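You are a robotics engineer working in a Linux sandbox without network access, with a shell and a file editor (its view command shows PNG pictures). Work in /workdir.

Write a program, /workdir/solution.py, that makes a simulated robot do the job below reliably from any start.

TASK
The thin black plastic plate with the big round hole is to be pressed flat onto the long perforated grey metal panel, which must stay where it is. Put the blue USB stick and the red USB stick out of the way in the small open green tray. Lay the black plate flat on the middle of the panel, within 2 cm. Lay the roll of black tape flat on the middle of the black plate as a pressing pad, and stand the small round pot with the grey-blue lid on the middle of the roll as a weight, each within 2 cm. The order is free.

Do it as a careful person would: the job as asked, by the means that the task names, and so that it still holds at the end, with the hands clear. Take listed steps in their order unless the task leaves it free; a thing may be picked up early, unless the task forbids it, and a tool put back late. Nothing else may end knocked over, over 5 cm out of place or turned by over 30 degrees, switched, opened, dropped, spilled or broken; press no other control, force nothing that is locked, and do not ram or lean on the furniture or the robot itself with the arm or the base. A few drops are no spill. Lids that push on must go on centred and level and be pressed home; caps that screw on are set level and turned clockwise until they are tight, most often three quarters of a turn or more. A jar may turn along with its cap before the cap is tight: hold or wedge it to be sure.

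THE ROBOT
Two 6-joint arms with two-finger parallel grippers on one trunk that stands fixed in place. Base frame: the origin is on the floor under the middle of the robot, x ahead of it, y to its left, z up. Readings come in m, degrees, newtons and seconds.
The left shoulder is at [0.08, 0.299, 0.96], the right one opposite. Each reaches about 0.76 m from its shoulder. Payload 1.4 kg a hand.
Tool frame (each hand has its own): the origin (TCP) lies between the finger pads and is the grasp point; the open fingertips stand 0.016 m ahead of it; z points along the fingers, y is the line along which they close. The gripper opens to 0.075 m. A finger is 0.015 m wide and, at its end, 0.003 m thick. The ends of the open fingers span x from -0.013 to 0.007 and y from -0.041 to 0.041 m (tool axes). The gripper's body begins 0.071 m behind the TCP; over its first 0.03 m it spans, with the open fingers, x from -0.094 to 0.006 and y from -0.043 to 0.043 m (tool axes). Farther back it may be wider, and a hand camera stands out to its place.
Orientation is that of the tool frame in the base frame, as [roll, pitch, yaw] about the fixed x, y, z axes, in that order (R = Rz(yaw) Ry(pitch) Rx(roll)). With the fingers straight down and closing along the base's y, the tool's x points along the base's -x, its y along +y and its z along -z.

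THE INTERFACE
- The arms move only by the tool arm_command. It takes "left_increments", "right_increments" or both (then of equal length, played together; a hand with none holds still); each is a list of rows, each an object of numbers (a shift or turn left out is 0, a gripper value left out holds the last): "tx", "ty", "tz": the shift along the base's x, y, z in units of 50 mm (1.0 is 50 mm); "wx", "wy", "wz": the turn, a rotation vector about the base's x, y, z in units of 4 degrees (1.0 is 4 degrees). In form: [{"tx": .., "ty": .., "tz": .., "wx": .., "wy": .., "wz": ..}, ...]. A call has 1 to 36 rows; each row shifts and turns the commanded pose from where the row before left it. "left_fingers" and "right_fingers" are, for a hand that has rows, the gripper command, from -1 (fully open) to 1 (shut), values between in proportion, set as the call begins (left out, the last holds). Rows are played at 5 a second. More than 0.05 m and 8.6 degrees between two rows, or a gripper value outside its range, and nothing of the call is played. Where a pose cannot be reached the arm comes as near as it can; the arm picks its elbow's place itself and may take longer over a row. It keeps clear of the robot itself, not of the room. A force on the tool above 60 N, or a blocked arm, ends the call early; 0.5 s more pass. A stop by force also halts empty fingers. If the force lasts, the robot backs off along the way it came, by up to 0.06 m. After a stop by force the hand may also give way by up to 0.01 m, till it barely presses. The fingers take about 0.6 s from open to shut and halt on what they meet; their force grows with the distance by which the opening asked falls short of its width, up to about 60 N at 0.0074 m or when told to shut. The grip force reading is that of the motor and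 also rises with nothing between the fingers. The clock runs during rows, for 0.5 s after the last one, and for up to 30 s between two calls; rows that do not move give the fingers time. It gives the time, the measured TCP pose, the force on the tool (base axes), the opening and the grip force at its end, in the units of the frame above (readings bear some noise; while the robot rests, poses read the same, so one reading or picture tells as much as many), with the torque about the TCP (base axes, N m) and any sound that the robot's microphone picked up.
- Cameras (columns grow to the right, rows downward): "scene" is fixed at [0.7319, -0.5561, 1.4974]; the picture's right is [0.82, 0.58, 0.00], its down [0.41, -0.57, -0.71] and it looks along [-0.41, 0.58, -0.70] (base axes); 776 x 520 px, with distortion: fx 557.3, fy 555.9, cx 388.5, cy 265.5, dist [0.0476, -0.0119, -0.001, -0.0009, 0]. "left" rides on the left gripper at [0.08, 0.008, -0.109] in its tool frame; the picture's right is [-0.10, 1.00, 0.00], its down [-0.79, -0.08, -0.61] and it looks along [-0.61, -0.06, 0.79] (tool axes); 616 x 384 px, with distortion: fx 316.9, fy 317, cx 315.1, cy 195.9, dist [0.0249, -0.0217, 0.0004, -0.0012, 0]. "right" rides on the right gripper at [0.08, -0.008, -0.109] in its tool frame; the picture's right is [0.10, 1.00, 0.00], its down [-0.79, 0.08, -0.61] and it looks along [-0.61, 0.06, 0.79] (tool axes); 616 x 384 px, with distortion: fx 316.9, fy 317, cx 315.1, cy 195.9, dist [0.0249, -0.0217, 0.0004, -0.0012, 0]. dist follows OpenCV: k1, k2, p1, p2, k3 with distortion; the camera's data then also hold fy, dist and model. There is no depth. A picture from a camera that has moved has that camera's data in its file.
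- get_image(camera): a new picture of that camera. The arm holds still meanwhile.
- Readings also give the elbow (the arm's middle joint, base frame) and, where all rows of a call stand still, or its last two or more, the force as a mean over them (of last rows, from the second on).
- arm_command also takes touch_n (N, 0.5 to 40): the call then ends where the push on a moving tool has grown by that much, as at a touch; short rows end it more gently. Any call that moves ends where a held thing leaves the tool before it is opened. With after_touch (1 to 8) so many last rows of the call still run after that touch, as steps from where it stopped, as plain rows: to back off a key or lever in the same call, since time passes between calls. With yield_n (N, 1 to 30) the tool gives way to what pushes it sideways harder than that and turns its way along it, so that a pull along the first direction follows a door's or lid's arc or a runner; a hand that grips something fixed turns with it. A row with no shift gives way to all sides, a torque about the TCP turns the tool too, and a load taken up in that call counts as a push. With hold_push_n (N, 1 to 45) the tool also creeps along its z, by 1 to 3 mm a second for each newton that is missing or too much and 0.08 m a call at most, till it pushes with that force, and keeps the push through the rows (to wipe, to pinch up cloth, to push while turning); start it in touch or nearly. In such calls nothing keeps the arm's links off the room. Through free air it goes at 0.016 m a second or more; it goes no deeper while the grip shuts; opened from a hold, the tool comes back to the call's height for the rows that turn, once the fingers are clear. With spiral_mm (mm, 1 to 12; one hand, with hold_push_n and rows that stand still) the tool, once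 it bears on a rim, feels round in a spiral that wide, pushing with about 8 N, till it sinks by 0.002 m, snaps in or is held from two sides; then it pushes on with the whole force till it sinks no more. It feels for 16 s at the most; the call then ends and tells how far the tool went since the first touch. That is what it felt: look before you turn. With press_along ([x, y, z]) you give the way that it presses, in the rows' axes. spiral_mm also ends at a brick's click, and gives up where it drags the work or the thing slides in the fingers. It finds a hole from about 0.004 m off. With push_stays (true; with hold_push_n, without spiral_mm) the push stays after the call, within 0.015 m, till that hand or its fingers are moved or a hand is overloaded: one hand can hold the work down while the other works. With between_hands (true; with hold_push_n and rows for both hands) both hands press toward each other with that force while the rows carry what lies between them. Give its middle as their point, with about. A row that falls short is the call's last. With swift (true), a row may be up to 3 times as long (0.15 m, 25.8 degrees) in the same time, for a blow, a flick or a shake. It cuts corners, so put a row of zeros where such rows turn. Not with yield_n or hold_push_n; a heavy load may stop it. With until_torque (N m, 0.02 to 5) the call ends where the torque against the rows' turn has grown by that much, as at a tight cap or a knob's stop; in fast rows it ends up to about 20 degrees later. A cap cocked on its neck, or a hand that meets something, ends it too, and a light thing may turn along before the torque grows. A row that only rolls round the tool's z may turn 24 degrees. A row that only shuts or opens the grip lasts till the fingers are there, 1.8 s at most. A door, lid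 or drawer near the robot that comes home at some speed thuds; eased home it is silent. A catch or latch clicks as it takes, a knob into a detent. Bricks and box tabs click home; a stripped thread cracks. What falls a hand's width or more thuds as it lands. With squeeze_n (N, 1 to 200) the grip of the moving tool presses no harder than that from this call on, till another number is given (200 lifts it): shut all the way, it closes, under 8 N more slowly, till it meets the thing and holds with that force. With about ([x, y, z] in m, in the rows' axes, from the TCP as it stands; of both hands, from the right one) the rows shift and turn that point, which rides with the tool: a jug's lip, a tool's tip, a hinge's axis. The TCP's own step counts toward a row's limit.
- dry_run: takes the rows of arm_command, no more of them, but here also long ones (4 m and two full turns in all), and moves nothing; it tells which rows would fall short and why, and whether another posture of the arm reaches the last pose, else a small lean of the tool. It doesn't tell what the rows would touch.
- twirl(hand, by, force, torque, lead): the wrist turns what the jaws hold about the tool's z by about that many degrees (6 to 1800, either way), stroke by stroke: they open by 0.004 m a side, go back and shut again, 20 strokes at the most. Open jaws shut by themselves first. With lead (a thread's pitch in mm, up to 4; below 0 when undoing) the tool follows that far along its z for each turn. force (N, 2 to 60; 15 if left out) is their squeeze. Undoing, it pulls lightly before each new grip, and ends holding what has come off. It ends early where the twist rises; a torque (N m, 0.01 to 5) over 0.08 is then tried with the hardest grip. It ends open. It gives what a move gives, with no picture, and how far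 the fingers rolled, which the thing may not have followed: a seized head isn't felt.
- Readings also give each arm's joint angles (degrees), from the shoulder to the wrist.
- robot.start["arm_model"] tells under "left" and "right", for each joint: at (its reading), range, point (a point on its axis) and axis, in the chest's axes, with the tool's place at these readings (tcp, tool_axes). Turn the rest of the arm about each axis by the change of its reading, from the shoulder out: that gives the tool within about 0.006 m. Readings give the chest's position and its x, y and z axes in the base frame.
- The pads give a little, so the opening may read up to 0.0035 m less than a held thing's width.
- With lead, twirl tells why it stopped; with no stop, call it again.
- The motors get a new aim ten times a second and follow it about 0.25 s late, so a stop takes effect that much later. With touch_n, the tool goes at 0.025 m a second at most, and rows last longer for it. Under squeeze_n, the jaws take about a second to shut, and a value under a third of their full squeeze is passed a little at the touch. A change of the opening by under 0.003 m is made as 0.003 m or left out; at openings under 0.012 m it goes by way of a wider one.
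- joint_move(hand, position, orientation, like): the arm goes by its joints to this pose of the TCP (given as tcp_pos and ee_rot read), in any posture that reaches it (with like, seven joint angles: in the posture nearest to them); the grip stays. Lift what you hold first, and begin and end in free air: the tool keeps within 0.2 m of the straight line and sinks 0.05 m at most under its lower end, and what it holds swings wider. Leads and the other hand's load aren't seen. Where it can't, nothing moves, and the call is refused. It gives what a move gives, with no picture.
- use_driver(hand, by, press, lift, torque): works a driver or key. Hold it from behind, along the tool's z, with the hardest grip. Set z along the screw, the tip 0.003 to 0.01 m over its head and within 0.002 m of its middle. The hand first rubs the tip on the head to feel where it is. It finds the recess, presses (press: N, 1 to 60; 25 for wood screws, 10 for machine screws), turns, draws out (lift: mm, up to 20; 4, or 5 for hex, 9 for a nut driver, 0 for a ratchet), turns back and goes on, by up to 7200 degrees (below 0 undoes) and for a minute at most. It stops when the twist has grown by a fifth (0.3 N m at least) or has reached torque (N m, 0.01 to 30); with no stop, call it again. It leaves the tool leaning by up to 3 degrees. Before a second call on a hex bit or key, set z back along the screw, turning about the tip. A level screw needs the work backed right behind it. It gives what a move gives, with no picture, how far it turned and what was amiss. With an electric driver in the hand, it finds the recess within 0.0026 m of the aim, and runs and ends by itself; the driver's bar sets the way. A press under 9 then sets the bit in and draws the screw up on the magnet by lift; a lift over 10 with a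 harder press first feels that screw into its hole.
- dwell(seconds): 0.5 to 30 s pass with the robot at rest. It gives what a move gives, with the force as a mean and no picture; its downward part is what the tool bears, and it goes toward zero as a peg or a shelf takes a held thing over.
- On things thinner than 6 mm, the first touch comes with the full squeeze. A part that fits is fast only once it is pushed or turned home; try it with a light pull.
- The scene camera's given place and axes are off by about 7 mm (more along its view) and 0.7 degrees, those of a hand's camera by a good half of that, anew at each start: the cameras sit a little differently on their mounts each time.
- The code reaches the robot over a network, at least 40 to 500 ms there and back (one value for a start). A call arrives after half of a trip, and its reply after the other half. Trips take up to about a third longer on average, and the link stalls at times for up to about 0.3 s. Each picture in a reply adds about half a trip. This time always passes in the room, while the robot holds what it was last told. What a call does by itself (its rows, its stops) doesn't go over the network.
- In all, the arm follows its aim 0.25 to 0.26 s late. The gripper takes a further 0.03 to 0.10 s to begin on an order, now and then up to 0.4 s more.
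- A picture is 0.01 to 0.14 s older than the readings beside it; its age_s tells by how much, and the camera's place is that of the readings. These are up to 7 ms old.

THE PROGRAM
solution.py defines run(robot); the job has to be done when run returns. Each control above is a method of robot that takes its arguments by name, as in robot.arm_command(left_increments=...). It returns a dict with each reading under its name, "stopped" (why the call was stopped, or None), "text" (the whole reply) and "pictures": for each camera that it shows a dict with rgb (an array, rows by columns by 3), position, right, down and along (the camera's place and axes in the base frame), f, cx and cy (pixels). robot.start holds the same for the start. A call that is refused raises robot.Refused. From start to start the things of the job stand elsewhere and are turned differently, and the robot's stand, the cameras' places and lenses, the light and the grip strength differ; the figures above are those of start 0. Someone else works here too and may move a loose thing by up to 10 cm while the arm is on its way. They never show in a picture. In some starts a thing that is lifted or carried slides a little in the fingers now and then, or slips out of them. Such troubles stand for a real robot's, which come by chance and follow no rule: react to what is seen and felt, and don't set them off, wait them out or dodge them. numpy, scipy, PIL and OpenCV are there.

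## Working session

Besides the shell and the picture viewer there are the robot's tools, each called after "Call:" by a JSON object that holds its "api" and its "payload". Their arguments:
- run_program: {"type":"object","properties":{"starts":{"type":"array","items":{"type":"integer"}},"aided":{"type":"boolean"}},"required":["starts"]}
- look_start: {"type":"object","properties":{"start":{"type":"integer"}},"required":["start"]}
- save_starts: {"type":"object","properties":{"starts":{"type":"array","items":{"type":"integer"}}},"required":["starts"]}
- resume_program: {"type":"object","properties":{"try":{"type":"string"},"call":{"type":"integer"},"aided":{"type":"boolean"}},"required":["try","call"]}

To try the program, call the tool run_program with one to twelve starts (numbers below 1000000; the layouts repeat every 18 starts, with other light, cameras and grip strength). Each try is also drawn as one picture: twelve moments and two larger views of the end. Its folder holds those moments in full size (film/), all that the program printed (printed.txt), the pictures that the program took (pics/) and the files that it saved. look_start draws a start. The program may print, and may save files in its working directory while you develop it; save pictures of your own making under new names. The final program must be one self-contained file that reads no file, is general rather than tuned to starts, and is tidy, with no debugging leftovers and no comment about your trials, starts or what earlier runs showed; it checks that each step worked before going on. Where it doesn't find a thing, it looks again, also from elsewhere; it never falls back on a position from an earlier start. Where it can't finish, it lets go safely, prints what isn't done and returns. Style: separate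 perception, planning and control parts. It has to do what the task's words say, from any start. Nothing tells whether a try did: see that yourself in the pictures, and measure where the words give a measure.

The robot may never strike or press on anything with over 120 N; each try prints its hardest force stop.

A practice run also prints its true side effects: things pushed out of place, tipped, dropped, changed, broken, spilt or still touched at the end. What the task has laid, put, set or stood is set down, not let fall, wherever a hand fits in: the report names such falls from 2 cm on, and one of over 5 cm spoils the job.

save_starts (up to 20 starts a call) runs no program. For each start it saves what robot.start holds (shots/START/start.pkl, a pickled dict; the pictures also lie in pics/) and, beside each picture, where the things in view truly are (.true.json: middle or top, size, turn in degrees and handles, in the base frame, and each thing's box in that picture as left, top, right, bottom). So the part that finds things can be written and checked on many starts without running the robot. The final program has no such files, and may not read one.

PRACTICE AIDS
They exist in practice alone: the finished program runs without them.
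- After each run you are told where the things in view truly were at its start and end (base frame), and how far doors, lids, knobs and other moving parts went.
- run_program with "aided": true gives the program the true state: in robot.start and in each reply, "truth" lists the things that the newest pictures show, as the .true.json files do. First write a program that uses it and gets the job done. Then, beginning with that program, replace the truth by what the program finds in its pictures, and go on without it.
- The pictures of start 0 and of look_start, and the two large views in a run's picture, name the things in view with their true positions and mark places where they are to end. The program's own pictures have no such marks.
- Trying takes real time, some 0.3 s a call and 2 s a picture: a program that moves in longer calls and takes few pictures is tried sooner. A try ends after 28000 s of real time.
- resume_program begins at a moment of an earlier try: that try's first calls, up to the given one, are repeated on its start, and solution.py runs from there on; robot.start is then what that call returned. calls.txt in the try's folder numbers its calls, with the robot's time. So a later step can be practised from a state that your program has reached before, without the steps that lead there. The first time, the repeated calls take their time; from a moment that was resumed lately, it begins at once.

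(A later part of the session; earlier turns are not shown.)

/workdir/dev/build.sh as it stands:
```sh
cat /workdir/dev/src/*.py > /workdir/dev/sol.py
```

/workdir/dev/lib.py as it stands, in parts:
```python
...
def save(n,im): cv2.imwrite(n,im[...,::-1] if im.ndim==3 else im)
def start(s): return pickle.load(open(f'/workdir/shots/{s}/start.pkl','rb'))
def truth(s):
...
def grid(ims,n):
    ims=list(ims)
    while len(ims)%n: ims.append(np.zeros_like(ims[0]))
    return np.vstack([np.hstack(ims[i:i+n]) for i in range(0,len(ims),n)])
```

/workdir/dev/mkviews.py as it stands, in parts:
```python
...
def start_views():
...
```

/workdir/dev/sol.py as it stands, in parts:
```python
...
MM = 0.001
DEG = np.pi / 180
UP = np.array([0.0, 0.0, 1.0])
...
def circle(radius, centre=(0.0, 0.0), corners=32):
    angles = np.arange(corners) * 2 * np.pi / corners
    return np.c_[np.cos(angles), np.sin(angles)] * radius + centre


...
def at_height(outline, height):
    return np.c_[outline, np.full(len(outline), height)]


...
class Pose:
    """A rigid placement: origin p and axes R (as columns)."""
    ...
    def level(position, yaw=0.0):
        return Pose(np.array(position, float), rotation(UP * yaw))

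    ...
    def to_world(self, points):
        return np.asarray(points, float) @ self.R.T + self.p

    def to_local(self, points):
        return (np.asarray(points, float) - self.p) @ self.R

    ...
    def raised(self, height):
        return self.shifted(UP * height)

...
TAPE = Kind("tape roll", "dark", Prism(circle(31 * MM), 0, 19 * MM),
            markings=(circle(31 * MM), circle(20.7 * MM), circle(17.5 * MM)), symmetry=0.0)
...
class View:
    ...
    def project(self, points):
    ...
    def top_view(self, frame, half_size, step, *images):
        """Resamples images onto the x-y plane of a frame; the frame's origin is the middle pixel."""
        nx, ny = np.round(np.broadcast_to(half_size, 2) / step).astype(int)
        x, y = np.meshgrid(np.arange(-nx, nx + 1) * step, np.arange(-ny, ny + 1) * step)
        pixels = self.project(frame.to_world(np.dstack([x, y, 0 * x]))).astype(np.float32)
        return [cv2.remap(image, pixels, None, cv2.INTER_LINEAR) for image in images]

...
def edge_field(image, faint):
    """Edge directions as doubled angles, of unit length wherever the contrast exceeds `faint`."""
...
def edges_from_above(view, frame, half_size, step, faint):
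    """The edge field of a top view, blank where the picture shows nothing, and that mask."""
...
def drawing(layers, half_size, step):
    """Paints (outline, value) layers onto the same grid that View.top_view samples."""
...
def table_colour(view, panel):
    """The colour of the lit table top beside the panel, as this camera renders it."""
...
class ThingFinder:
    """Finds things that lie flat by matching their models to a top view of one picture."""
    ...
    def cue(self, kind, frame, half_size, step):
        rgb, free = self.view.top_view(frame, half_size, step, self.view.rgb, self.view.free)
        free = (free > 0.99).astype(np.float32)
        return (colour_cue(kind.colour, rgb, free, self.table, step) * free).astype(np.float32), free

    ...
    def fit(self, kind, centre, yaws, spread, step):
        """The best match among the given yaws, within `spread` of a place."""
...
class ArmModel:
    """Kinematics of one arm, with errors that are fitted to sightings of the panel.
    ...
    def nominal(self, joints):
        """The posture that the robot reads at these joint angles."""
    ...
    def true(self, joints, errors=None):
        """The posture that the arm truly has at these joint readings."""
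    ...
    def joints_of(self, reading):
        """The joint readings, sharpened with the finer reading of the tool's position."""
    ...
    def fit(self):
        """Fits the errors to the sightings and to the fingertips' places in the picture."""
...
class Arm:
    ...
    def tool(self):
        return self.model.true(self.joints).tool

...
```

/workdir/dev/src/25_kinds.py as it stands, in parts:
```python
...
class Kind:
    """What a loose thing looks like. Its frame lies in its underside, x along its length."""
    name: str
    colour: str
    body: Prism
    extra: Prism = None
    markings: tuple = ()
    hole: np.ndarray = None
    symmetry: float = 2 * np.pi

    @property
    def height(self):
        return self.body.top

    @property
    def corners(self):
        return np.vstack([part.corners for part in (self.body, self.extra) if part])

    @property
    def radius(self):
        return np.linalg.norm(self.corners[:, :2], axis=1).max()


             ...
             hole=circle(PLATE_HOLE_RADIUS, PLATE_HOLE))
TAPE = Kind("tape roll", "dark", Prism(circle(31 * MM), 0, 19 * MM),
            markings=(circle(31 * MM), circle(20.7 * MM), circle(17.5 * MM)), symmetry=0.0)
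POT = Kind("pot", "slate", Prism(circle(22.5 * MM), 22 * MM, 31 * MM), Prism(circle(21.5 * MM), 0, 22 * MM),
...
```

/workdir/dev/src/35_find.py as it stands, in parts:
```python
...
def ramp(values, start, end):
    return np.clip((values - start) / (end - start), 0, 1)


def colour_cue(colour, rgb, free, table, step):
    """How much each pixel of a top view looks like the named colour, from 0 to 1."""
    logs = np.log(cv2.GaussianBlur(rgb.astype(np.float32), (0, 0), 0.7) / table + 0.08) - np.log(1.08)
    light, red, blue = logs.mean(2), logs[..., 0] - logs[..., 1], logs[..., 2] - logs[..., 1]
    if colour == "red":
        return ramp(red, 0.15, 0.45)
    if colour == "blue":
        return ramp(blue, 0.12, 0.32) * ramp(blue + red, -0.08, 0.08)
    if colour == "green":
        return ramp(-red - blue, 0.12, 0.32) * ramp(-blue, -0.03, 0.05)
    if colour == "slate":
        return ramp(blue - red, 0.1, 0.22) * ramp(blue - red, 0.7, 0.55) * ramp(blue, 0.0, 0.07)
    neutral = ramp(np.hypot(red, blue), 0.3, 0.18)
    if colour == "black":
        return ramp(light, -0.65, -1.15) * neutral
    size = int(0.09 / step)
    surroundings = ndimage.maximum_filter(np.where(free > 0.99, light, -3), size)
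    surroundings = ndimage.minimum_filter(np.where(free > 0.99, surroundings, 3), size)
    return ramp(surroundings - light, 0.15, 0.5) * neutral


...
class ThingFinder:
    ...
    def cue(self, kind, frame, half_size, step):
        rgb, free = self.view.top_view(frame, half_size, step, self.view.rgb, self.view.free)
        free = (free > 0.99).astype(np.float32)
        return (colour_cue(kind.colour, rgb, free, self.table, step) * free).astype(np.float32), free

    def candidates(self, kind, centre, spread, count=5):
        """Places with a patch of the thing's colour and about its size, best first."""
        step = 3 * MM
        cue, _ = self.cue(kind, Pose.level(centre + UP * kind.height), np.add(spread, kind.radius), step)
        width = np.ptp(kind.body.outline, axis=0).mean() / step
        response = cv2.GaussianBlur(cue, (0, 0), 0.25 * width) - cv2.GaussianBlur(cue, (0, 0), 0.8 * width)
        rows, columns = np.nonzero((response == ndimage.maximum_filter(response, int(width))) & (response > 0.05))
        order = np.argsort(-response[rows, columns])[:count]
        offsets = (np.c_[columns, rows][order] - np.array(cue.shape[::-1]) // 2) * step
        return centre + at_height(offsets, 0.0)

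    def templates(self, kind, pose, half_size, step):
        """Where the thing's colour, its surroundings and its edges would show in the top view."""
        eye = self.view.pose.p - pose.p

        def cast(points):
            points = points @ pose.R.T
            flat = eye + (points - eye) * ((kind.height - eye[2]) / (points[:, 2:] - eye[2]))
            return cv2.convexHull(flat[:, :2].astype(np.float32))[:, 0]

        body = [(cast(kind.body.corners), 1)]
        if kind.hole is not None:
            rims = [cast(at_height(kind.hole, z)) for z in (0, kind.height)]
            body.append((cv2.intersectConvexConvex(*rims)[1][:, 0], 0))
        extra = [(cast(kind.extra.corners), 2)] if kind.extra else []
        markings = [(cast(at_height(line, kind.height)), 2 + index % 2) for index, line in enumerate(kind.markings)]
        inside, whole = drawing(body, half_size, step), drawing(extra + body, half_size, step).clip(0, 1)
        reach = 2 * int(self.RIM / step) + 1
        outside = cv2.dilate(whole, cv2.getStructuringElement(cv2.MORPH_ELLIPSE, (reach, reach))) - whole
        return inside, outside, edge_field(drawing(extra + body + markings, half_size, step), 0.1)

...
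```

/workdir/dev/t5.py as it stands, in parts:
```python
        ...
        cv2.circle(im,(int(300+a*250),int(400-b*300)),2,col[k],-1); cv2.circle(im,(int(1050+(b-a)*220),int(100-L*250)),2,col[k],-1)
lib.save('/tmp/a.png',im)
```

```bash
cd /workdir/dev && cat src/50_calib.py src/60_plan.py src/70_control.py; cat lib.py mkviews.py t6.py t6r.py; cat ../solution.py
```

```text
# ======================================================================================
# Calibration: where the hand truly is, given what the motors read
# ======================================================================================

MOVING_JOINTS = [0, 1, 3, 4, 5, 6]


def read_pose(reading, side):
    axes = Rotation.from_euler("xyz", reading[f"{side}_ee_rot"], degrees=True).as_matrix()
    return Pose(np.array(reading[f"{side}_tcp_pos"], float), axes)


def read_joints(reading, side):
    return np.radians(reading[f"{side}_joint angles"])[MOVING_JOINTS]


@dataclass(frozen=True, eq=False)
class Posture:
    """The tool's pose with a point on each joint's axis and the axes' directions."""
    tool: Pose
    points: np.ndarray
    axes: np.ndarray

    def jacobian(self, point):
        return np.vstack([np.cross(self.axes, point - self.points).T, self.axes.T])


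class ArmModel:
    """Kinematics of one arm, with errors that are fitted to sightings of the panel.

    The errors are: joint offsets (6), sag of the joints under the hand's weight (6), a shift of
    the whole arm (3), and the camera's shift and turn on its mount (6).
    """
    USUAL = np.r_[np.zeros(6), 0, 0.015, 0.04, 0.06, 0, 0, np.zeros(9)]
    SPREAD = np.r_[[3 * DEG] * 6, [0.02] * 6, [15 * MM] * 3, [4.5 * MM] * 3, [0.5 * DEG] * 3]
    BACKLASH = 0.15 * DEG
    STRAIGHT_ELBOW = 20 * DEG

    def __init__(self, start, side):
        model = start["arm_model"][side]
        chest = Pose(np.array(start["chest position"]), nearest_rotation(np.array(start["chest axes"]).T))
        self.side = side
        self.home = np.radians(model["at"])[MOVING_JOINTS]
        self.limits = np.radians(model["range"])[MOVING_JOINTS]
        self.limits[2, 0] = max(self.limits[2, 0], self.STRAIGHT_ELBOW)
        self.points = chest.to_world(np.array(model["point"])[MOVING_JOINTS])
        axes = np.array(model["axis"])[MOVING_JOINTS] @ chest.R.T
        self.axes = axes / np.linalg.norm(axes, axis=1, keepdims=True)
        self.tool = chest @ Pose(np.array(model["tcp"]), nearest_rotation(np.array(model["tool_axes"]).T))
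        self.lens_view = View.of(start["pictures"][side])
        self.given_mount = read_pose(start, side).inverse() @ self.lens_view.pose
        self.errors = self.USUAL.copy()
        self.sightings = []
        self.fingertips = None

    def nominal(self, joints):
        """The posture that the robot reads at these joint angles."""
        R, t, points, axes = np.eye(3), np.zeros(3), [], []
        for point, axis, angle in zip(self.points, self.axes, joints - self.home):
            points.append(R @ point + t)
            axes.append(R @ axis)
            R = R @ rotation(axis * angle)
            t = points[-1] - R @ point
        return Posture(Pose(t, R) @ self.tool, np.array(points), np.array(axes))

    def true(self, joints, errors=None):
        """The posture that the arm truly has at these joint readings."""
        errors = self.errors if errors is None else errors
        read = self.nominal(joints)
        arm = read.points[5] - read.points
        lever = arm[:, 0] * read.axes[:, 1] - arm[:, 1] * read.axes[:, 0]
        bent = self.nominal(joints + errors[:6] + errors[6:12] * lever)
        return Posture(bent.tool.shifted(errors[12:15]), bent.points + errors[12:15], bent.axes)

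    def mount(self, errors=None):
        """The camera's pose in the tool frame."""
        return self.given_mount.stepped((self.errors if errors is None else errors)[15:])

    def joints_of(self, reading):
        """The joint readings, sharpened with the finer reading of the tool's position."""
        joints = read_joints(reading, self.side)
        posture = self.nominal(joints)
        weights = np.repeat([1.0, 0.1], 3)
        jacobian = posture.jacobian(posture.tool.p) * weights[:, None]
        step = posture.tool.step_to(read_pose(reading, self.side)) * weights
        return joints + np.linalg.solve(jacobian.T @ jacobian + 0.01 * np.eye(6), jacobian.T @ step)

    def solve(self, tool, seed=None, margin=0.0):
        """Joint readings that truly put the tool at a pose, or None if it is out of reach."""
        joints = self.home if seed is None else seed
        weights = np.repeat([1.0, 0.2], 3)
        previous = np.inf
        for _ in range(30):
            posture = self.true(joints)
            miss = posture.tool.step_to(tool) * weights
            size = np.linalg.norm(miss)
            if size < 0.1 * MM:
                return joints
            if abs(previous - size) < 0.01 * size:
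                return None
            jacobian = posture.jacobian(posture.tool.p) * weights[:, None]
            step = np.linalg.solve(jacobian.T @ jacobian + 1e-5 * np.eye(6), jacobian.T @ miss)
            joints = np.clip(joints + step * min(1.0, 0.5 / np.abs(step).max()),
                             self.limits[:, 0] + margin, self.limits[:, 1] - margin)
            previous = size
        return None

    def add_sighting(self, joints, sighting):
        slack = self.nominal(joints).jacobian(sighting.camera.p) * self.BACKLASH
        weight = np.linalg.inv(np.linalg.cholesky(sighting.covariance + slack @ slack.T))
        self.sightings.append((joints, sighting.camera, weight))

    def misfits(self, errors):
        """How far each sighting is from the model, in standard deviations."""
        mount = self.mount(errors)
        return [weight @ camera.step_to(self.true(joints, errors).tool @ mount)
                for joints, camera, weight in self.sightings]

    def fit(self):
        """Fits the errors to the sightings and to the fingertips' places in the picture."""
        def residuals(scaled):
            errors = self.USUAL + scaled * self.SPREAD
            parts = [scaled, *self.misfits(errors)]
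            if self.fingertips is not None:
                expected = self.lens_view.seen_from(self.mount(errors)).project(finger_apexes(FULL_OPENING))
                parts.append((expected - self.fingertips).ravel() / 0.6)
            return np.concatenate(parts)

        start = (self.errors - self.USUAL) / self.SPREAD
        self.errors = self.USUAL + least_squares(residuals, start, loss="soft_l1", f_scale=2.5).x * self.SPREAD


# ======================================================================================
# Planning
# ======================================================================================

def joint_path(model, joints, targets, stride):
    """Joint vectors along straight lines through the targets, or None if one is out of reach."""
    path, start = [], model.true(joints).tool
    for target in targets:
        step = start.step_to(target)
        count = int(np.ceil(max(np.linalg.norm(step[:3]) / stride, np.linalg.norm(step[3:]) / (5 * DEG), 1)))
        for k in range(1, count + 1):
            joints = model.solve(start.stepped(step * k / count), joints, 0.5 * DEG)
            if joints is None:
                return None
            path.append(joints)
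        start = target
    return path


# ======================================================================================
# Control
# ======================================================================================

class Trouble(Exception):
    """A step did not work out; the message says what was noticed."""


class Arm:
    """Moves one hand along straight lines in the calibrated frame, and works its fingers."""
    ROW_KEYS = ("tx", "ty", "tz", "wx", "wy", "wz")
    ROW_UNITS = np.repeat([50 * MM, 4 * DEG], 3)
    MAX_ROWS = 34
    FRICTION_LEAD = np.array([0.12, 0.32, 0.3, 0.18, 0.2, 0.2]) * DEG
    GUARD_FORCE = 18.0

    def __init__(self, robot, side):
        self.robot, self.side = robot, side
        self.model = ArmModel(robot.start, side)
        self.lead = np.zeros(6)
        self.note(robot.start)

    def note(self, reading):
        self.reading = reading
        self.joints = self.model.joints_of(reading)
        self.opening = reading[f"{self.side}_opening"]

    @property
    def tool(self):
        return self.model.true(self.joints).tool

    def send(self, rows, **options):
        self.note(self.robot.arm_command(**{f"{self.side}_increments": rows}, **options))
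        return self.reading["stopped"]

    def play(self, path, **options):
        """Plays joint vectors as rows, each joint led by its friction; returns why it stopped."""
        for first in range(0, len(path), self.MAX_ROWS):
            previous, rows = self.joints, []
            aim = self.model.nominal(previous + self.lead).tool
            for joints in path[first:first + self.MAX_ROWS]:
                change = joints - previous
                self.lead = np.where(np.abs(change) > 0.05 * DEG, self.FRICTION_LEAD * np.sign(change), self.lead)
                following = self.model.nominal(joints + self.lead).tool
                rows.append(dict(zip(self.ROW_KEYS, (aim.step_to(following) / self.ROW_UNITS).tolist())))
                previous, aim = joints, following
            stopped = self.send(rows + [{}], **options)
            if stopped:
                return stopped
        return None

    def move(self, *targets, stride=25 * MM, guarded=False):
        path = joint_path(self.model, self.joints, targets, stride)
        if path is None:
            raise Trouble(f"the {self.side} arm cannot reach a pose")
        stopped = self.play(path, **({"touch_n": self.GUARD_FORCE} if guarded else {}))
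        if stopped:
            raise Trouble(f"the {self.side} arm was stopped ({stopped})")

    def settle(self, target, tolerance=MM, tries=5):
        """Corrects what friction has left of the way to a pose in free air."""
        for _ in range(tries):
            miss = self.tool.step_to(target)
            print('      settle', (miss[:3]*1000).round(1), (miss[3:]/DEG).round(1), self.reading[self.side+'_ft_force'])
            if np.linalg.norm(miss[:3]) < tolerance and np.linalg.norm(miss[3:]) < 1.5 * DEG:
                return
            self.move(target)

    def set_opening(self, opening, squeeze=None):
        options = {f"{self.side}_fingers": float(np.clip(1 - 2 * opening / FULL_OPENING, -1, 1))}
        if squeeze:
            options["squeeze_n"] = squeeze
        self.send([{}] * (7 if squeeze else 3), **options)

    def view_of(self, picture):
        tool = self.tool
        return View.of(picture).seen_from(tool @ self.model.mount()).without_hand(tool, self.opening)

    def picture(self):
        return self.robot.get_image(camera=self.side)["pictures"][self.side]

import numpy as np, cv2, pickle, json
from scipy.spatial.transform import Rotation as Rot
class Cam:
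    def __init__(s,p):
        s.rgb=p['rgb']; s.C=np.array(p['position'],float)
        R=np.stack([p['right'],p['down'],p['along']],1); u,_,v=np.linalg.svd(R); s.R=u@v
        s.K=np.array([[p['f'],0,p['cx']],[0,p['fy'],p['cy']],[0,0,1.]]); s.d=np.array(p['dist'],float)
    def proj(s,P):
        q=(np.asarray(P,float)-s.C)@s.R; z=np.maximum(q[...,2],1e-3); x=q[...,0]/z; y=q[...,1]/z
        r2=np.minimum(x*x+y*y,2.0); k1,k2,p1,p2,k3=s.d; g=1+k1*r2+k2*r2*r2
        return np.stack([s.K[0,0]*(x*g+2*p1*x*y+p2*(r2+2*x*x))+s.K[0,2],s.K[1,1]*(y*g+p1*(r2+2*y*y)+2*p2*x*y)+s.K[1,2]],-1)
    def rays(s,uv):
        n=cv2.undistortPoints(np.asarray(uv,float).reshape(-1,1,2),s.K,s.d).reshape(-1,2)
        return np.c_[n,np.ones(len(n))]@s.R.T
    def plane(s,uv,z):
        r=s.rays(uv); return s.C+r*((z-s.C[2])/r[:,2])[:,None]
    def rect(s,c,yaw,z,hw,hh,res):
        a=np.radians(yaw); u=np.array([np.cos(a),np.sin(a),0]); v=np.array([-np.sin(a),np.cos(a),0])
        X,Y=np.meshgrid(np.arange(-hw,hw,res),np.arange(-hh,hh,res))
        P=np.array([c[0],c[1],z])+X[...,None]*u+Y[...,None]*v
        m=s.proj(P).astype(np.float32)
        return cv2.remap(s.rgb,m[...,0],m[...,1],cv2.INTER_CUBIC)
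def save(n,im): cv2.imwrite(n,im[...,::-1] if im.ndim==3 else im)
def start(s): return pickle.load(open(f'/workdir/shots/{s}/start.pkl','rb'))
def truth(s):
    T={}
    for c in ['scene','left','right']:
        for x in json.load(open(f'/workdir/shots/{s}/pics/000_{c}.true.json'))['things']:
            if 'centre' in x: T.setdefault((x['name'],tuple(x['centre'])),x)
    o={}
    for (n,c),x in T.items():
        if n=='usb stick': n='blue' if x['tilt']>5 else 'red'
        o[{'black fan cover':'plate','keyboard backing plate':'panel','insulating tape':'tape','thermal paste pot':'pot','green sorting tray':'tray'}.get(n,n)]=x
    return o
def grid(ims,n):
    ims=list(ims)
    while len(ims)%n: ims.append(np.zeros_like(ims[0]))
    return np.vstack([np.hstack(ims[i:i+n]) for i in range(0,len(ims),n)])
from sol import *
import pickle,lib
S=pickle.load(open('sights.pkl','rb'))
def start_views():
    for (s,c),sg in S.items():
        if sg is None: continue
        st=lib.start(s); v=View.of(st['pictures'][c]); T=lib.truth(s)
        if 'tray' not in T and s%18 in (2,6):
            for o in (s%18,s%18+18):
                if 'tray' in lib.truth(o): pass
        if c!='scene':
            tool=read_pose(st,c); v=v.without_hand(tool,0.075)
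        yield s,c,v.seen_from(sg.camera),T
from mkviews import *
import sys,time
KK=dict(red=RED_STICK,blue=BLUE_STICK,tray=TRAY,plate=PLATE,tape=TAPE,pot=POT)
R=[]
for n,(s,c,v,T) in enumerate(start_views()):
    if n%2!=int(sys.argv[1]): continue
    p=T['panel']; panel=Pose.level([*p['centre'][:2],p['foot_top_z'][1]],p['yaw']*DEG); f=ThingFinder(v,table_colour(v,panel))
    for k,K in KK.items():
        if k not in T: continue
        t=T[k]; z=panel.p[2]-(0 if k in('red','blue') else .002); t0=time.time()
        r=f.search(K,[panel.p[0]+0.03,panel.p[1],z],(0.2,0.5))
        vis=f.fit(K,np.array([*t['centre'][:2],z]),[t['yaw']*DEG],0.002,0.002).visible
        if r: R.append((s,c,k,vis,r.visible,r.colour,r.edges,(r.pose.p-t['centre'])[:2]*1000,((r.pose.yaw-t['yaw']*DEG+K.symmetry/2)%K.symmetry-K.symmetry/2)/DEG if K.symmetry else 0,time.time()-t0))
        else: R.append((s,c,k,vis,0,0,0,np.array([999,999]),0,0))
pickle.dump(R,open(f'r6_{sys.argv[1]}.pkl','wb'))
import pickle,numpy as np
np.set_printoptions(precision=2,suppress=True,linewidth=170)
R=sum([pickle.load(open(f'r6_{i}.pkl','rb')) for i in (0,1)],[])
for k in ('red','blue','tray','plate','tape','pot'):
    X=[r for r in R if r[2]==k]; G=[r for r in X if np.linalg.norm(r[7])<12 and abs(r[8])<20]; B=[r for r in X if not any(r is g for g in G)]
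    V=[r for r in G if r[4]>0.7]
    print(k,len(G),'/',len(X),'t',np.mean([r[9] for r in X]).round(2),'col',np.percentile([r[5] for r in V],(0,5,50)),'edge',np.percentile([r[6] for r in V],(0,5,50)),'sum',np.percentile([(r[5]+r[6])/2 for r in V],(0,5,50)),'err',np.percentile([np.linalg.norm(r[7]) for r in V],(50,90,100)),'yaw',np.percentile([abs(r[8]) for r in V],(50,100)))
    print('   missed though visible',[(r[0],r[1][0],round(r[3],1),round(r[5],2),round(r[6],2),int(np.linalg.norm(r[7])),int(r[8])) for r in B if r[3]>0.6])
    print('   best false',[(r[0],r[1][0],round(r[4],1),round(r[5],2),round(r[6],2),int(np.linalg.norm(r[7]))) for r in sorted(B,key=lambda r:-r[5]-r[6])[:4]])
import sys,pickle
sys.path.insert(0,'/workdir/dev')
from sol import *
import lib
def run(robot):
    np.set_printoptions(precision=1,suppress=True,linewidth=170)
    T={}
    for t in robot.start['truth']:
        if 'centre' in t and 'size' in t: T[('blue' if t['tilt']>5 else 'red') if t['name']=='usb stick' else t['name'].split()[-1]]=t
    p=T['plate']; panel=Pose.level([*p['centre'][:2],p['foot_top_z'][1]],p['yaw']*DEG); z0=panel.p[2]-0.002
    pf=PanelFinder(); arms={h:Arm(robot,h) for h in ('left','right')}; V=[]
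    arms['right'].move(Pose(np.array([0.3,-0.33,1.0]),tool_axes()))
    def aim(a,target,dist,yaw,pitch,roll=0):
        R=tool_axes(yaw*DEG,pitch*DEG,roll*DEG); cam=np.array(target)-R@np.array([-0.36,0,0.933])*dist
        return Pose(cam-R@a.model.mount().p,R)
    for h,s in (('left',1),('right',-1)):
        a=arms[h]; vs=[a.view_of(robot.start['pictures'][h])]
        for dist,yaw,pitch,roll in [(0.36,-10,10,0),(0.3,-80,5,-15),(0.27,35,8,10),(0.27,-30,28,0),(0.22,-10,5,0)]:
            try: a.move(aim(a,panel.p,dist,s*yaw,pitch,s*roll))
            except Trouble as e: print(e,yaw); continue
            v=a.view_of(a.picture()); vs.append(v); sg=pf.sight(v,panel,len(a.model.sightings)<2); print(h,sg and sg.marks,a.joints/DEG)
            if sg: a.model.add_sighting(a.joints,sg); a.model.fit()
        ex=a.model.lens_view.seen_from(a.model.mount()).project(finger_apexes(0.075)); tips=find_fingertips(vs,ex); print('tips',tips is not None and (tips-ex).ravel())
        a.model.fingertips=tips; a.model.fit(); print(a.model.errors[:6]/DEG,a.model.errors[12:18]*1000)
        for name in (('cover','tray','red','blue') if h=='left' else ('tape','pot')):
            c=np.array(T[name]['centre'])
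            for dist,yaw,pitch,roll in ([(0.22,0,10,0),(0.2,80,0,0),(0.2,-30,20,0)] if h=='left' else [(0.2,0,10,0),(0.17,0,30,0),(0.18,50,10,0)]):
                if name=='blue' and yaw!=80: continue
                try: a.move(aim(a,c,dist,yaw,pitch,roll))
                except Trouble as e: print(e,name,yaw); continue
                V.append((name,a.view_of(a.picture())))
        for spot,pitch in (((0.42,0.31) ,0),((0.45,0.31),25)) if h=='left' else (((0.45,-0.15),30),):
            R=tool_axes(0,pitch*DEG); low=(R@np.vstack([finger_corners(0.075,sd,FINGER_SECTIONS[0]) for sd in (-1,1)]).T)[2].min()
            at=lambda z:Pose(np.array([*spot,z0+z-low]),R)
            a.move(at(0.08)); a.settle(at(0.08)); a.set_opening(0.03); print('opening',a.opening)
            try:
                a.move(at(0.012),guarded=True); a.settle(at(0.012))
                for k in range(9):
                    a.move(a.tool.raised(-0.003)); print('   z',round((a.tool.p[2]-at(0).p[2])*1000,1),(a.tool.p-at(0).p)[:2]*1000,a.reading[h+'_ft_force'])
            except Trouble as e: print(e)
            a.move(at(0.08)); a.set_opening(0.075)
        a.move(Pose(np.array([0.3,s*0.33,1.0]),tool_axes()))
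    pickle.dump((T,V),open('log.pkl','wb'))
```

```bash
cd /workdir/dev && python3 - <<'E'
s=open('src/35_find.py').read()
old="""        if kind.hole is not None:
            rims = [cast(at_height(kind.hole, z)) for z in (0, kind.height)]
            body.append((cv2.intersectConvexConvex(*rims)[1][:, 0], 0))
"""
new="""        if kind.hole is not None:
            body.append((cast(at_height(kind.hole, kind.height / 2)), 0))
"""
assert old in s
open('src/35_find.py','w').write(s.replace(old,new))
E
sh build.sh; export OMP_NUM_THREADS=1; time (python3 t6.py 0 & python3 t6.py 1; wait); python3 t6r.py
```

```text
red 103 / 108 t 0.78 col [0.63 0.68 0.85] edge [0.79 0.83 0.97] sum [0.72 0.76 0.91] err [1.16 1.92 2.88] yaw [0. 4.]
   missed though visible [(31, 'l', 0.8, 0.8, 0.82, 12, -175), (35, 'l', 0.8, 0.79, 1.15, 12, 178), (8, 'l', 0.9, 0.75, 1.16, 14, -180), (13, 'r', 0.7, 0.57, 0.48, 582, 3)]
   best false [(35, 'l', 0.6, 0.79, 1.15, 12), (8, 'l', 0.6, 0.75, 1.16, 14), (31, 'l', 0.6, 0.8, 0.82, 12), (27, 'r', 0.5, 0.66, 0.66, 721)]
blue 63 / 108 t 0.4 col [0.46 0.62 0.82] edge [0.75 0.79 0.89] sum [0.66 0.74 0.85] err [0.96 1.67 2.55] yaw [1. 3.]
   missed though visible [(9, 'l', 0.9, 0.81, 0.94, 13, 177), (15, 'l', 0.9, 0.69, 0.87, 14, -178), (17, 'l', 0.8, 0.77, 0.93, 12, -179), (0, 'l', 0.8, 0.83, 0.91, 14, -180), (16, 'l', 0.8, 0.83, 0.97, 14, 177), (18, 'l', 0.8, 0.74, 0.94, 13, -180), (32, 'l', 0.9, 0.81, 0.91, 14, -179)]
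   best false [(16, 'l', 0.6, 0.83, 0.97, 14), (9, 'l', 0.6, 0.81, 0.94, 13), (0, 'l', 0.5, 0.83, 0.91, 14), (32, 'l', 0.7, 0.81, 0.91, 14)]
tray 60 / 87 t 0.51 col [0.69 0.89 0.93] edge [0.72 0.9  0.98] sum [0.71 0.89 0.95] err [1.98 3.97 6.69] yaw [0. 1.]
   missed though visible [(8, 'r', 0.6, 0.94, 0.93, 12, 0)]
   best false [(8, 'r', 0.7, 0.94, 0.93, 12), (5, 'l', 0.5, 0.73, 0.69, 18), (16, 'l', 0.5, 0.58, 0.62, 19), (24, 'r', 0.5, 0.61, 0.58, 21)]
plate 89 / 108 t 1.44 col [0.72 0.81 0.92] edge [1.08 1.19 1.24] sum [0.91 1.02 1.08] err [1.92 3.27 4.08] yaw [0. 1.]
   missed though visible []
   best false [(5, 'r', 0.4, 0.76, 0.57, 35), (17, 'r', 0.4, 0.72, 0.56, 36), (2, 'r', 0.3, 0.66, 0.51, 417), (20, 'r', 0.3, 0.54, 0.6, 36)]
tape 63 / 108 t 0.1 col [0.1  0.27 0.5 ] edge [0.68 0.89 1.07] sum [0.48 0.58 0.78] err [1.74 2.64 3.29] yaw [0. 0.]
   missed though visible [(0, 's', 1.0, 0.45, 0.22, 189, 0), (0, 'r', 1.0, 0.46, 0.41, 111, 0), (18, 'r', 1.0, 0.52, 0.38, 110, 0), (20, 's', 1.0, 0.36, 0.24, 568, 0), (1, 'r', 1.0, 0.41, 0.64, 13, 0), (17, 's', 1.0, 0.54, 0.44, 120, 0), (35, 's', 1.0, 0.36, 0.46, 120, 0)]
   best false [(17, 'r', 0.6, 0.58, 0.59, 103), (1, 'r', 1.0, 0.41, 0.64, 13), (32, 'l', 0.5, 0.66, 0.36, 13), (17, 's', 1.0, 0.54, 0.44, 120)]
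pot 73 / 108 t 0.08 col [0.41 0.66 0.83] edge [0.31 0.85 1.  ] sum [0.36 0.74 0.9 ] err [2.2  3.88 5.91] yaw [0. 0.]
   missed though visible []
   best false [(28, 'l', 0.5, 0.21, 0.42, 475), (14, 'l', 0.9, 0.28, 0.24, 497), (7, 'l', 1.0, 0.35, 0.16, 479), (18, 'l', 0.9, 0.33, 0.17, 478)]
real	2m55.224s
user	5m37.972s
sys	0m0.579s
```

View /workdir/start0/pics/000_scene.png

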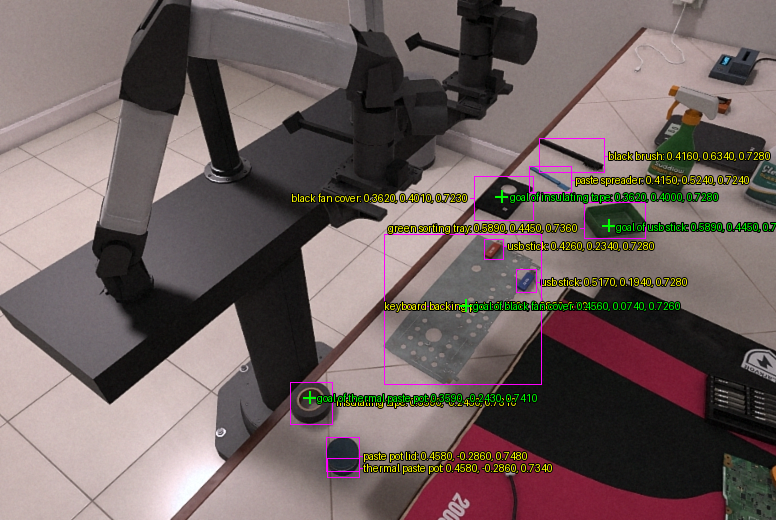

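```bash
cd /workdir/dev && cat > t7.py <<'E'
from mkviews import *
want={(0,'scene'),(0,'right'),(18,'right'),(20,'scene'),(1,'right'),(17,'scene'),(35,'scene'),(17,'right'),(32,'left'),(3,'right'),(5,'scene'),(7,'right')}
ims=[]
for s,c,v,T in start_views():
    if (s,c) not in want: continue
    p=T['panel']; panel=Pose.level([*p['centre'][:2],p['foot_top_z'][1]],p['yaw']*DEG); f=ThingFinder(v,table_colour(v,panel))
    t=T['tape']; fr=Pose.level([*t['centre'][:2],panel.p[2]+0.017])
    rgb,=v.top_view(fr,0.07,0.001,v.rgb); cue,_=f.cue(TAPE,fr,0.07,0.001)
    r=f.fit(TAPE,np.array([*t['centre'][:2],panel.p[2]-.002]),[0],0.004,0.001)
    im=np.hstack([(255*(rgb/255)**0.6).astype(np.uint8),np.dstack([(cue*255).astype(np.uint8)]*3)]).copy()
    cv2.putText(im,f'{s}{c[0]} {r.colour:.2f} {r.edges:.2f}',(2,12),0,0.45,(255,255,0),1); ims.append(im)
lib.save('/tmp/a.png',lib.grid(ims,4))
E
python3 t7.py
```

```text
(no output)
```

View /tmp/a.png

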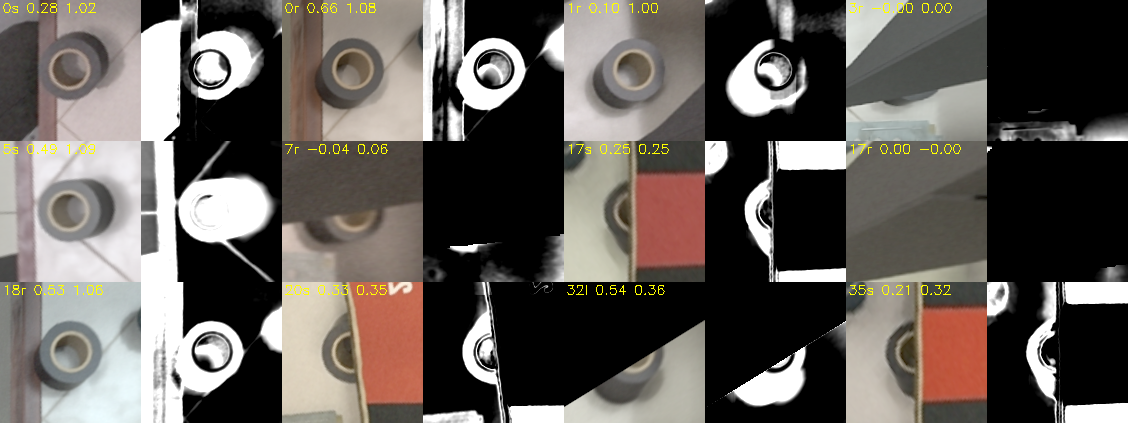

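```bash
cd /workdir/dev && cat > t8.py <<'E'
from mkviews import *
np.set_printoptions(precision=2,suppress=True,linewidth=170)
X=[]
for s,c,v,T in start_views():
    p=T['panel']; panel=Pose.level([*p['centre'][:2],p['foot_top_z'][1]],p['yaw']*DEG); tc=table_colour(v,panel); f=ThingFinder(v,tc)
    t=T['tape']; r=f.fit(TAPE,np.array([*t['centre'][:2],panel.p[2]-.002]),[0],0.005,0.001)
    if r.edges<0.85 or r.visible<0.9: continue
    rgb,=v.top_view(r.pose.raised(0.019),0.035,0.001,v.rgb)
    logs = np.log(cv2.GaussianBlur(rgb.astype(np.float32), (0, 0), 0.7) / tc + 0.08) - np.log(1.08)
    R=np.hypot(*np.mgrid[-35:36,-35:36])
    o=[]
    for m in ((R>18)&(R<20.2),(R>23)&(R<29)):
        l=logs[m]; o+=[l.mean(),(l[:,0]-l[:,2]).mean(),(l[:,0]-l[:,1]).mean()]
    X.append(o)
X=np.array(X); print(len(X)); print(np.percentile(X,(0,5,50,95,100),axis=0))
E
python3 t8.py
```

```text
55
[[-0.92  0.04  0.01 -1.67 -0.1  -0.06]
 [-0.78  0.06  0.02 -1.41 -0.09 -0.04]
 [-0.36  0.13  0.05 -1.02 -0.01 -0.  ]
 [-0.18  0.2   0.1  -0.57  0.08  0.05]
 [-0.08  0.25  0.11 -0.51  0.17  0.1 ]]
```

```bash
cd /workdir/dev && python3 - <<'E'
s=open('src/35_find.py').read()
a=s.index('def colour_cue'); b=s.index('@dataclass(frozen=True, eq=False)\nclass Found')
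s=s[:a]+'''def colour_cue(colour, rgb, table, step):
    """How much each pixel of a top view looks like the named colour, from 0 to 1."""
    logs = np.log(cv2.GaussianBlur(rgb.astype(np.float32), (0, 0), 0.7) / table + 0.08) - np.log(1.08)
    light, red, blue = logs.mean(2), logs[..., 0] - logs[..., 1], logs[..., 2] - logs[..., 1]
    if colour == "red":
        return ramp(red, 0.15, 0.45)
    if colour == "blue":
        return ramp(blue, 0.12, 0.32) * ramp(blue + red, -0.08, 0.08)
    if colour == "green":
        return ramp(-red - blue, 0.12, 0.32) * ramp(-blue, -0.03, 0.05)
    if colour == "slate":
        return ramp(blue - red, 0.1, 0.22) * ramp(blue - red, 0.7, 0.55) * ramp(blue, 0.0, 0.07)
    if colour == "black":
        return ramp(light, -0.65, -1.15) * ramp(np.hypot(red, blue), 0.3, 0.18)
    broad = ndimage.grey_opening(light, 2 * int(4 * MM / step) + 1)
    return ramp(light - broad, 0.06, 0.2)


'''+s[b:]
s=s.replace("colour_cue(kind.colour, rgb, free, self.table, step)","colour_cue(kind.colour, rgb, self.table, step)")
old=s[s.index('    def candidates'):s.index('    def templates')]
new='''    def candidates(self, kind, centre, spread, count=5):
        """Places that show the thing's markings, or else a patch of its colour and size, best first."""
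        step, frame = 2 * MM, Pose.level(centre + UP * kind.height)
        width = np.ptp(kind.body.outline, axis=0).mean() / step
        if kind.core:
            rings = drawing([(ring, 1 + index % 2) for index, ring in enumerate(kind.markings)], kind.radius + self.RIM, step)
            field, _ = edges_from_above(self.view, frame, np.add(spread, kind.radius), step, 0.025)
            template = edge_field(rings, 0.1)
            response = cv2.matchTemplate(field, template, cv2.TM_CCORR) / (template ** 2).sum()
        else:
            cue, _ = self.cue(kind, frame, np.add(spread, kind.radius), step)
            response = cv2.GaussianBlur(cue, (0, 0), 0.25 * width) - cv2.GaussianBlur(cue, (0, 0), 0.8 * width)
        rows, columns = np.nonzero((response == ndimage.maximum_filter(response, int(width))) & (response > 0.05))
        order = np.argsort(-response[rows, columns])[:count]
        offsets = (np.c_[columns, rows][order] - np.array(response.shape[::-1]) // 2) * step
        return centre + at_height(offsets, 0.0)

'''
s=s.replace(old,new)
old=s[s.index('        inside, whole = drawing(body'):s.index('    def fit(self')]
new='''        edges = edge_field(drawing(extra + body + markings, half_size, step), 0.1)
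        if kind.core:
            face, core, bore = (drawing([(ring, 1)], half_size, step) for ring, _ in markings)
            return core - bore, face - cv2.dilate(core, np.ones((3, 3))), edges
        inside, whole = drawing(body, half_size, step), drawing(extra + body, half_size, step).clip(0, 1)
        reach = 2 * int(self.RIM / step) + 1
        outside = cv2.dilate(whole, cv2.getStructuringElement(cv2.MORPH_ELLIPSE, (reach, reach))) - whole
        return inside, outside, edges

'''
s=s.replace(old,new)
open('src/35_find.py','w').write(s)
s=open('src/25_kinds.py').read()
s=s.replace("    hole: np.ndarray = None\n","    hole: np.ndarray = None\n    core: bool = False\n")
s=s.replace('Kind("tape roll", "dark"','Kind("tape roll", "pale line"').replace("circle(17.5 * MM)), symmetry=0.0)","circle(17.5 * MM)), core=True, symmetry=0.0)")
open('src/25_kinds.py','w').write(s)
E
sh build.sh; export OMP_NUM_THREADS=1; sed -i 's/for k,K in KK.items():/for k,K in KK.items():\n        if len(sys.argv)>2 and k not in sys.argv[2:]: continue/' t6.py; time (python3 t6.py 0 tape pot & python3 t6.py 1 tape pot; wait); sed -i "s/    V=\[r for r in G if r\[4\]>0.7\]/    V=[r for r in G if r[4]>0.7]\n    if not V: continue/" t6r.py; python3 t6r.py
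```

```text
tape 67 / 108 t 0.1 col [0.37 0.8  0.93] edge [0.36 0.9  1.07] sum [0.46 0.91 1.  ] err [1.74 2.81 3.43] yaw [0. 0.]
   missed though visible [(17, 's', 1.0, 0.31, 0.32, 108, 0), (35, 's', 1.0, 0.33, 0.35, 109, 0)]
   best false [(35, 's', 1.0, 0.33, 0.35, 109), (22, 'r', 0.5, 0.28, 0.39, 139), (19, 'r', 1.0, 0.24, 0.41, 126), (20, 'r', 1.0, 0.25, 0.39, 149)]
pot 73 / 108 t 0.08 col [0.41 0.66 0.83] edge [0.31 0.85 1.  ] sum [0.36 0.74 0.9 ] err [2.2  3.91 5.99] yaw [0. 0.]
   missed though visible []
   best false [(28, 'l', 0.5, 0.21, 0.42, 476), (14, 'l', 0.9, 0.28, 0.24, 497), (7, 'l', 1.0, 0.36, 0.15, 479), (18, 'l', 0.9, 0.32, 0.17, 478)]
real	0m10.875s
user	0m20.253s
sys	0m1.065s
```

```bash
cd /workdir/dev && python3 - <<'E'
from sol import *
import lib
np.set_printoptions(precision=3,suppress=True,linewidth=170)
st=lib.start(0)
for h in ('left','right'):
    m=ArmModel(st,h); P=m.nominal(m.joints_of(st))
    print(h,m.limits/DEG, m.home/DEG); print(P.points); print(P.axes); print(P.tool.to_local(P.points)); print(m.given_mount.p)
print(st.keys()); print(st['text'][:1500])
for s in range(18):
    T=lib.truth(s); T2=lib.truth(s+18)
    for k in T2: T.setdefault(k,T2[k])
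    print(s,' '.join(f"{k}:{T[k]['centre'][0]:.2f},{T[k]['centre'][1]:.2f},{T[k].get('yaw',0):.0f}" for k in ('panel','red','blue','tray','plate','tape','pot') if k in T))
print(T.keys())
E
```

```text
left [[-148.  173.]
 [ -88.  118.]
 [  20.  175.]
 [ -88.   88.]
 [   2.  178.]
 [-118.  118.]] [  2.79  -3.06 116.28  66.84  90.43   2.87]
[[0.06  0.3   0.919]
 [0.08  0.299 0.96 ]
 [0.065 0.3   1.224]
 [0.314 0.288 1.182]
 [0.353 0.286 1.108]
 [0.314 0.288 1.073]]
[[ 0.     0.    -1.   ]
 [ 0.048  0.999  0.   ]
 [ 0.048  0.999  0.   ]
 [ 0.048  0.999  0.   ]
 [ 0.999 -0.048 -0.   ]
 [-0.    -0.007  1.   ]]
[[ 0.21   0.011  0.023]
 [ 0.19   0.011 -0.018]
 [ 0.204  0.013 -0.282]
 [-0.044  0.001 -0.24 ]
 [-0.083 -0.002 -0.166]
 [-0.044  0.    -0.131]]
[ 0.08   0.009 -0.11 ]
right [[-148.  173.]
 [ -88.  118.]
 [  20.  175.]
 [ -88.   88.]
 [   2.  178.]
 [-118.  118.]] [47.48 23.8  84.04 71.86 90.34 47.46]
[[ 0.06  -0.3    0.919]
 [ 0.073 -0.285  0.96 ]
 [ 0.146 -0.207  1.202]
 [ 0.316 -0.021  1.184]
 [ 0.342  0.008  1.11 ]
 [ 0.316 -0.021  1.074]]
[[ 0.     0.     1.   ]
 [-0.737  0.676  0.   ]
 [-0.737  0.676 -0.   ]
 [-0.737  0.676 -0.   ]
 [-0.676 -0.737 -0.005]
 [ 0.008 -0.    -1.   ]]
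[[ 0.213 -0.279  0.022]
 [ 0.2   -0.264 -0.019]
 [ 0.126 -0.186 -0.26 ]
 [-0.044 -0.    -0.24 ]
 [-0.071  0.029 -0.166]
 [-0.044  0.    -0.131]]
[ 0.08  -0.009 -0.11 ]
dict_keys(['stopped', 'text', 'clock', 'left_tcp_pos', 'left_ee_rot', 'left_ft_force', 'left_ft_torque', 'left_opening', 'left_grip_force', 'left_joint angles', 'left_elbow', 'right_tcp_pos', 'right_ee_rot', 'right_ft_force', 'right_ft_torque', 'right_opening', 'right_grip_force', 'right_joint angles', 'right_elbow', 'chest position', 'chest axes', 'pictures', 'arm_model'])
clock: 0.0
left_tcp_pos: [0.27, 0.2889, 0.942]
left_ee_rot: [179.6, 0.0, -179.9]
left_ft_force: [-0.6, 0.1, -0.5]
left_ft_torque: [0.0, -0.01, -0.01]
left_opening: 0.0749
left_grip_force: 0.0
left_joint angles: [2.8, -3.1, 0.0, 116.3, 66.8, 90.4, 2.9]
left_elbow: [0.066, 0.2999, 1.2241]
right_tcp_pos: [0.2732, -0.021, 0.9429]
right_ee_rot: [180.0, 0.5, 180.0]
right_ft_force: [0.3, -0.2, 0.0]
right_ft_torque: [0.01, -0.01, 0.01]
right_opening: 0.0749
right_grip_force: 0.1
right_joint angles: [47.5, 23.8, 0.0, 84.0, 71.9, 90.3, 47.5]
right_elbow: [0.1459, -0.2071, 1.2021]
chest position: [-0.0002, -0.0001, 0.9601]
chest axes: [[1.0, 0.0004, 0.0], [-0.0004, 1.0, 0.0], [0.0, 0.0, 1.0]]
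0 panel:0.45,0.08,90 red:0.43,0.23,90 blue:0.52,0.19,90 tray:0.59,0.45,-133 plate:0.36,0.40,90 tape:0.36,-0.24,-26 pot:0.46,-0.29,90
1 panel:0.43,0.00,86 red:0.41,0.15,86 blue:0.50,0.11,86 tray:0.60,0.35,130 plate:0.43,0.33,86 tape:0.46,-0.25,111 pot:0.41,-0.37,86
2 panel:0.45,0.04,85 red:0.44,0.19,85 blue:0.53,0.15,85 plate:0.44,0.39,85 tape:0.52,-0.21,172 pot:0.43,-0.33,85
3 panel:0.46,0.03,89 red:0.44,0.18,89 blue:0.53,0.14,90 tray:0.67,0.38,108 plate:0.48,0.33,89 tape:0.49,-0.19,-129 pot:0.46,-0.34,89
4 panel:0.49,0.07,94 red:0.45,0.22,94 blue:0.55,0.18,94 tray:0.59,0.37,4 plate:0.41,0.33,94 tape:0.44,-0.19,-43 pot:0.52,-0.30,94
5 panel:0.46,0.06,88 red:0.44,0.21,88 blue:0.53,0.17,89 tray:0.53,0.35,-100 plate:0.38,0.35,88 tape:0.39,-0.20,-123 pot:0.45,-0.31,88
6 panel:0.52,0.07,94 red:0.48,0.22,94 blue:0.58,0.18,94 tray:0.63,0.41,-4 plate:0.41,0.31,94 tape:0.58,-0.21,-59 pot:0.55,-0.30,94
7 panel:0.50,0.08,93 red:0.47,0.23,93 blue:0.57,0.20,93 tray:0.64,0.43,-54 plate:0.48,0.36,93 tape:0.58,-0.13,-4 pot:0.53,-0.29,93
8 panel:0.50,0.08,93 red:0.47,0.23,93 blue:0.56,0.20,93 tray:0.65,0.48,154 plate:0.46,0.42,93 tape:0.47,-0.17,68 pot:0.53,-0.29,93
9 panel:0.50,-0.02,87 red:0.48,0.13,87 blue:0.57,0.08,88 tray:0.65,0.35,22 plate:0.47,0.29,87 tape:0.54,-0.29,157 pot:0.49,-0.39,87
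10 panel:0.46,0.08,96 red:0.42,0.22,96 blue:0.51,0.19,96 tray:0.52,0.38,-5 plate:0.34,0.40,96 tape:0.41,-0.15,15 pot:0.50,-0.29,96
11 panel:0.44,0.12,94 red:0.40,0.27,94 blue:0.50,0.23,94 tray:0.53,0.42,-173 plate:0.32,0.40,94 tape:0.48,-0.13,-133 pot:0.47,-0.25,94
12 panel:0.45,0.02,84 red:0.45,0.17,84 blue:0.53,0.12,84 tray:0.66,0.33,-157 plate:0.53,0.28,84 tape:0.37,-0.21,-78 pot:0.42,-0.35,84
13 panel:0.48,0.00,87 red:0.46,0.15,87 blue:0.55,0.11,87 tray:0.60,0.39,-142 plate:0.45,0.27,87 tape:0.43,-0.24,97 pot:0.46,-0.37,87
14 panel:0.45,0.11,92 red:0.42,0.26,92 blue:0.51,0.22,92 tray:0.58,0.38,8 plate:0.34,0.41,92 tape:0.51,-0.16,37 pot:0.47,-0.26,92
15 panel:0.44,0.03,93 red:0.41,0.18,93 blue:0.50,0.14,93 tray:0.55,0.36,41 plate:0.35,0.35,93 tape:0.53,-0.23,-65 pot:0.47,-0.34,93
16 panel:0.45,0.05,95 red:0.41,0.20,95 blue:0.50,0.17,96 tray:0.56,0.34,-78 plate:0.33,0.32,95 tape:0.54,-0.22,-55 pot:0.49,-0.32,95
17 panel:0.49,0.10,92 red:0.46,0.24,92 blue:0.55,0.21,92 tray:0.58,0.43,-70 plate:0.39,0.37,92 tape:0.59,-0.20,120 pot:0.51,-0.28,92
dict_keys(['blue', 'red', 'plate', 'panel', 'tape', 'pot', 'broken white clip', 'paste spreader', 'tray', 'paste pot lid', 'black brush'])
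```

```bash
cd /workdir/dev && python3 - <<'E'
from mkviews import *
ims=[]
for s,c,v,T in start_views():
    if c!='scene' or s not in (1,4,7,13): continue
    st=lib.start(s); im=cv2.resize((255*(v.rgb/255)**0.6).astype(np.uint8),None,fx=2,fy=2,interpolation=cv2.INTER_CUBIC)
    for h in ('left','right'):
        m=ArmModel(st,h); P=m.true(m.joints_of(st))
        for q in P.points[3:]: cv2.circle(im,tuple((v.project(q)*2).astype(int)),3,(255,255,0),-1)
        for d in (0.05,0.1): cv2.circle(im,tuple((v.project(P.points[4]+P.axes[4]*d*np.sign(P.axes[4,0]))*2).astype(int)),3,(255,0,0),-1)
        for q in [(0,0,0),(80,8,-110),(-94,43,-71),(-94,-43,-71),(-94,43,-101),(-94,-43,-101)]: cv2.circle(im,tuple((v.project(P.tool.to_world(np.array(q)*MM))*2).astype(int)),3,(0,255,255),-1)
    ims.append(im[:520,520:1160])
lib.save('/tmp/a.png',lib.grid(ims,2))
E
```

```text
(no output)
```

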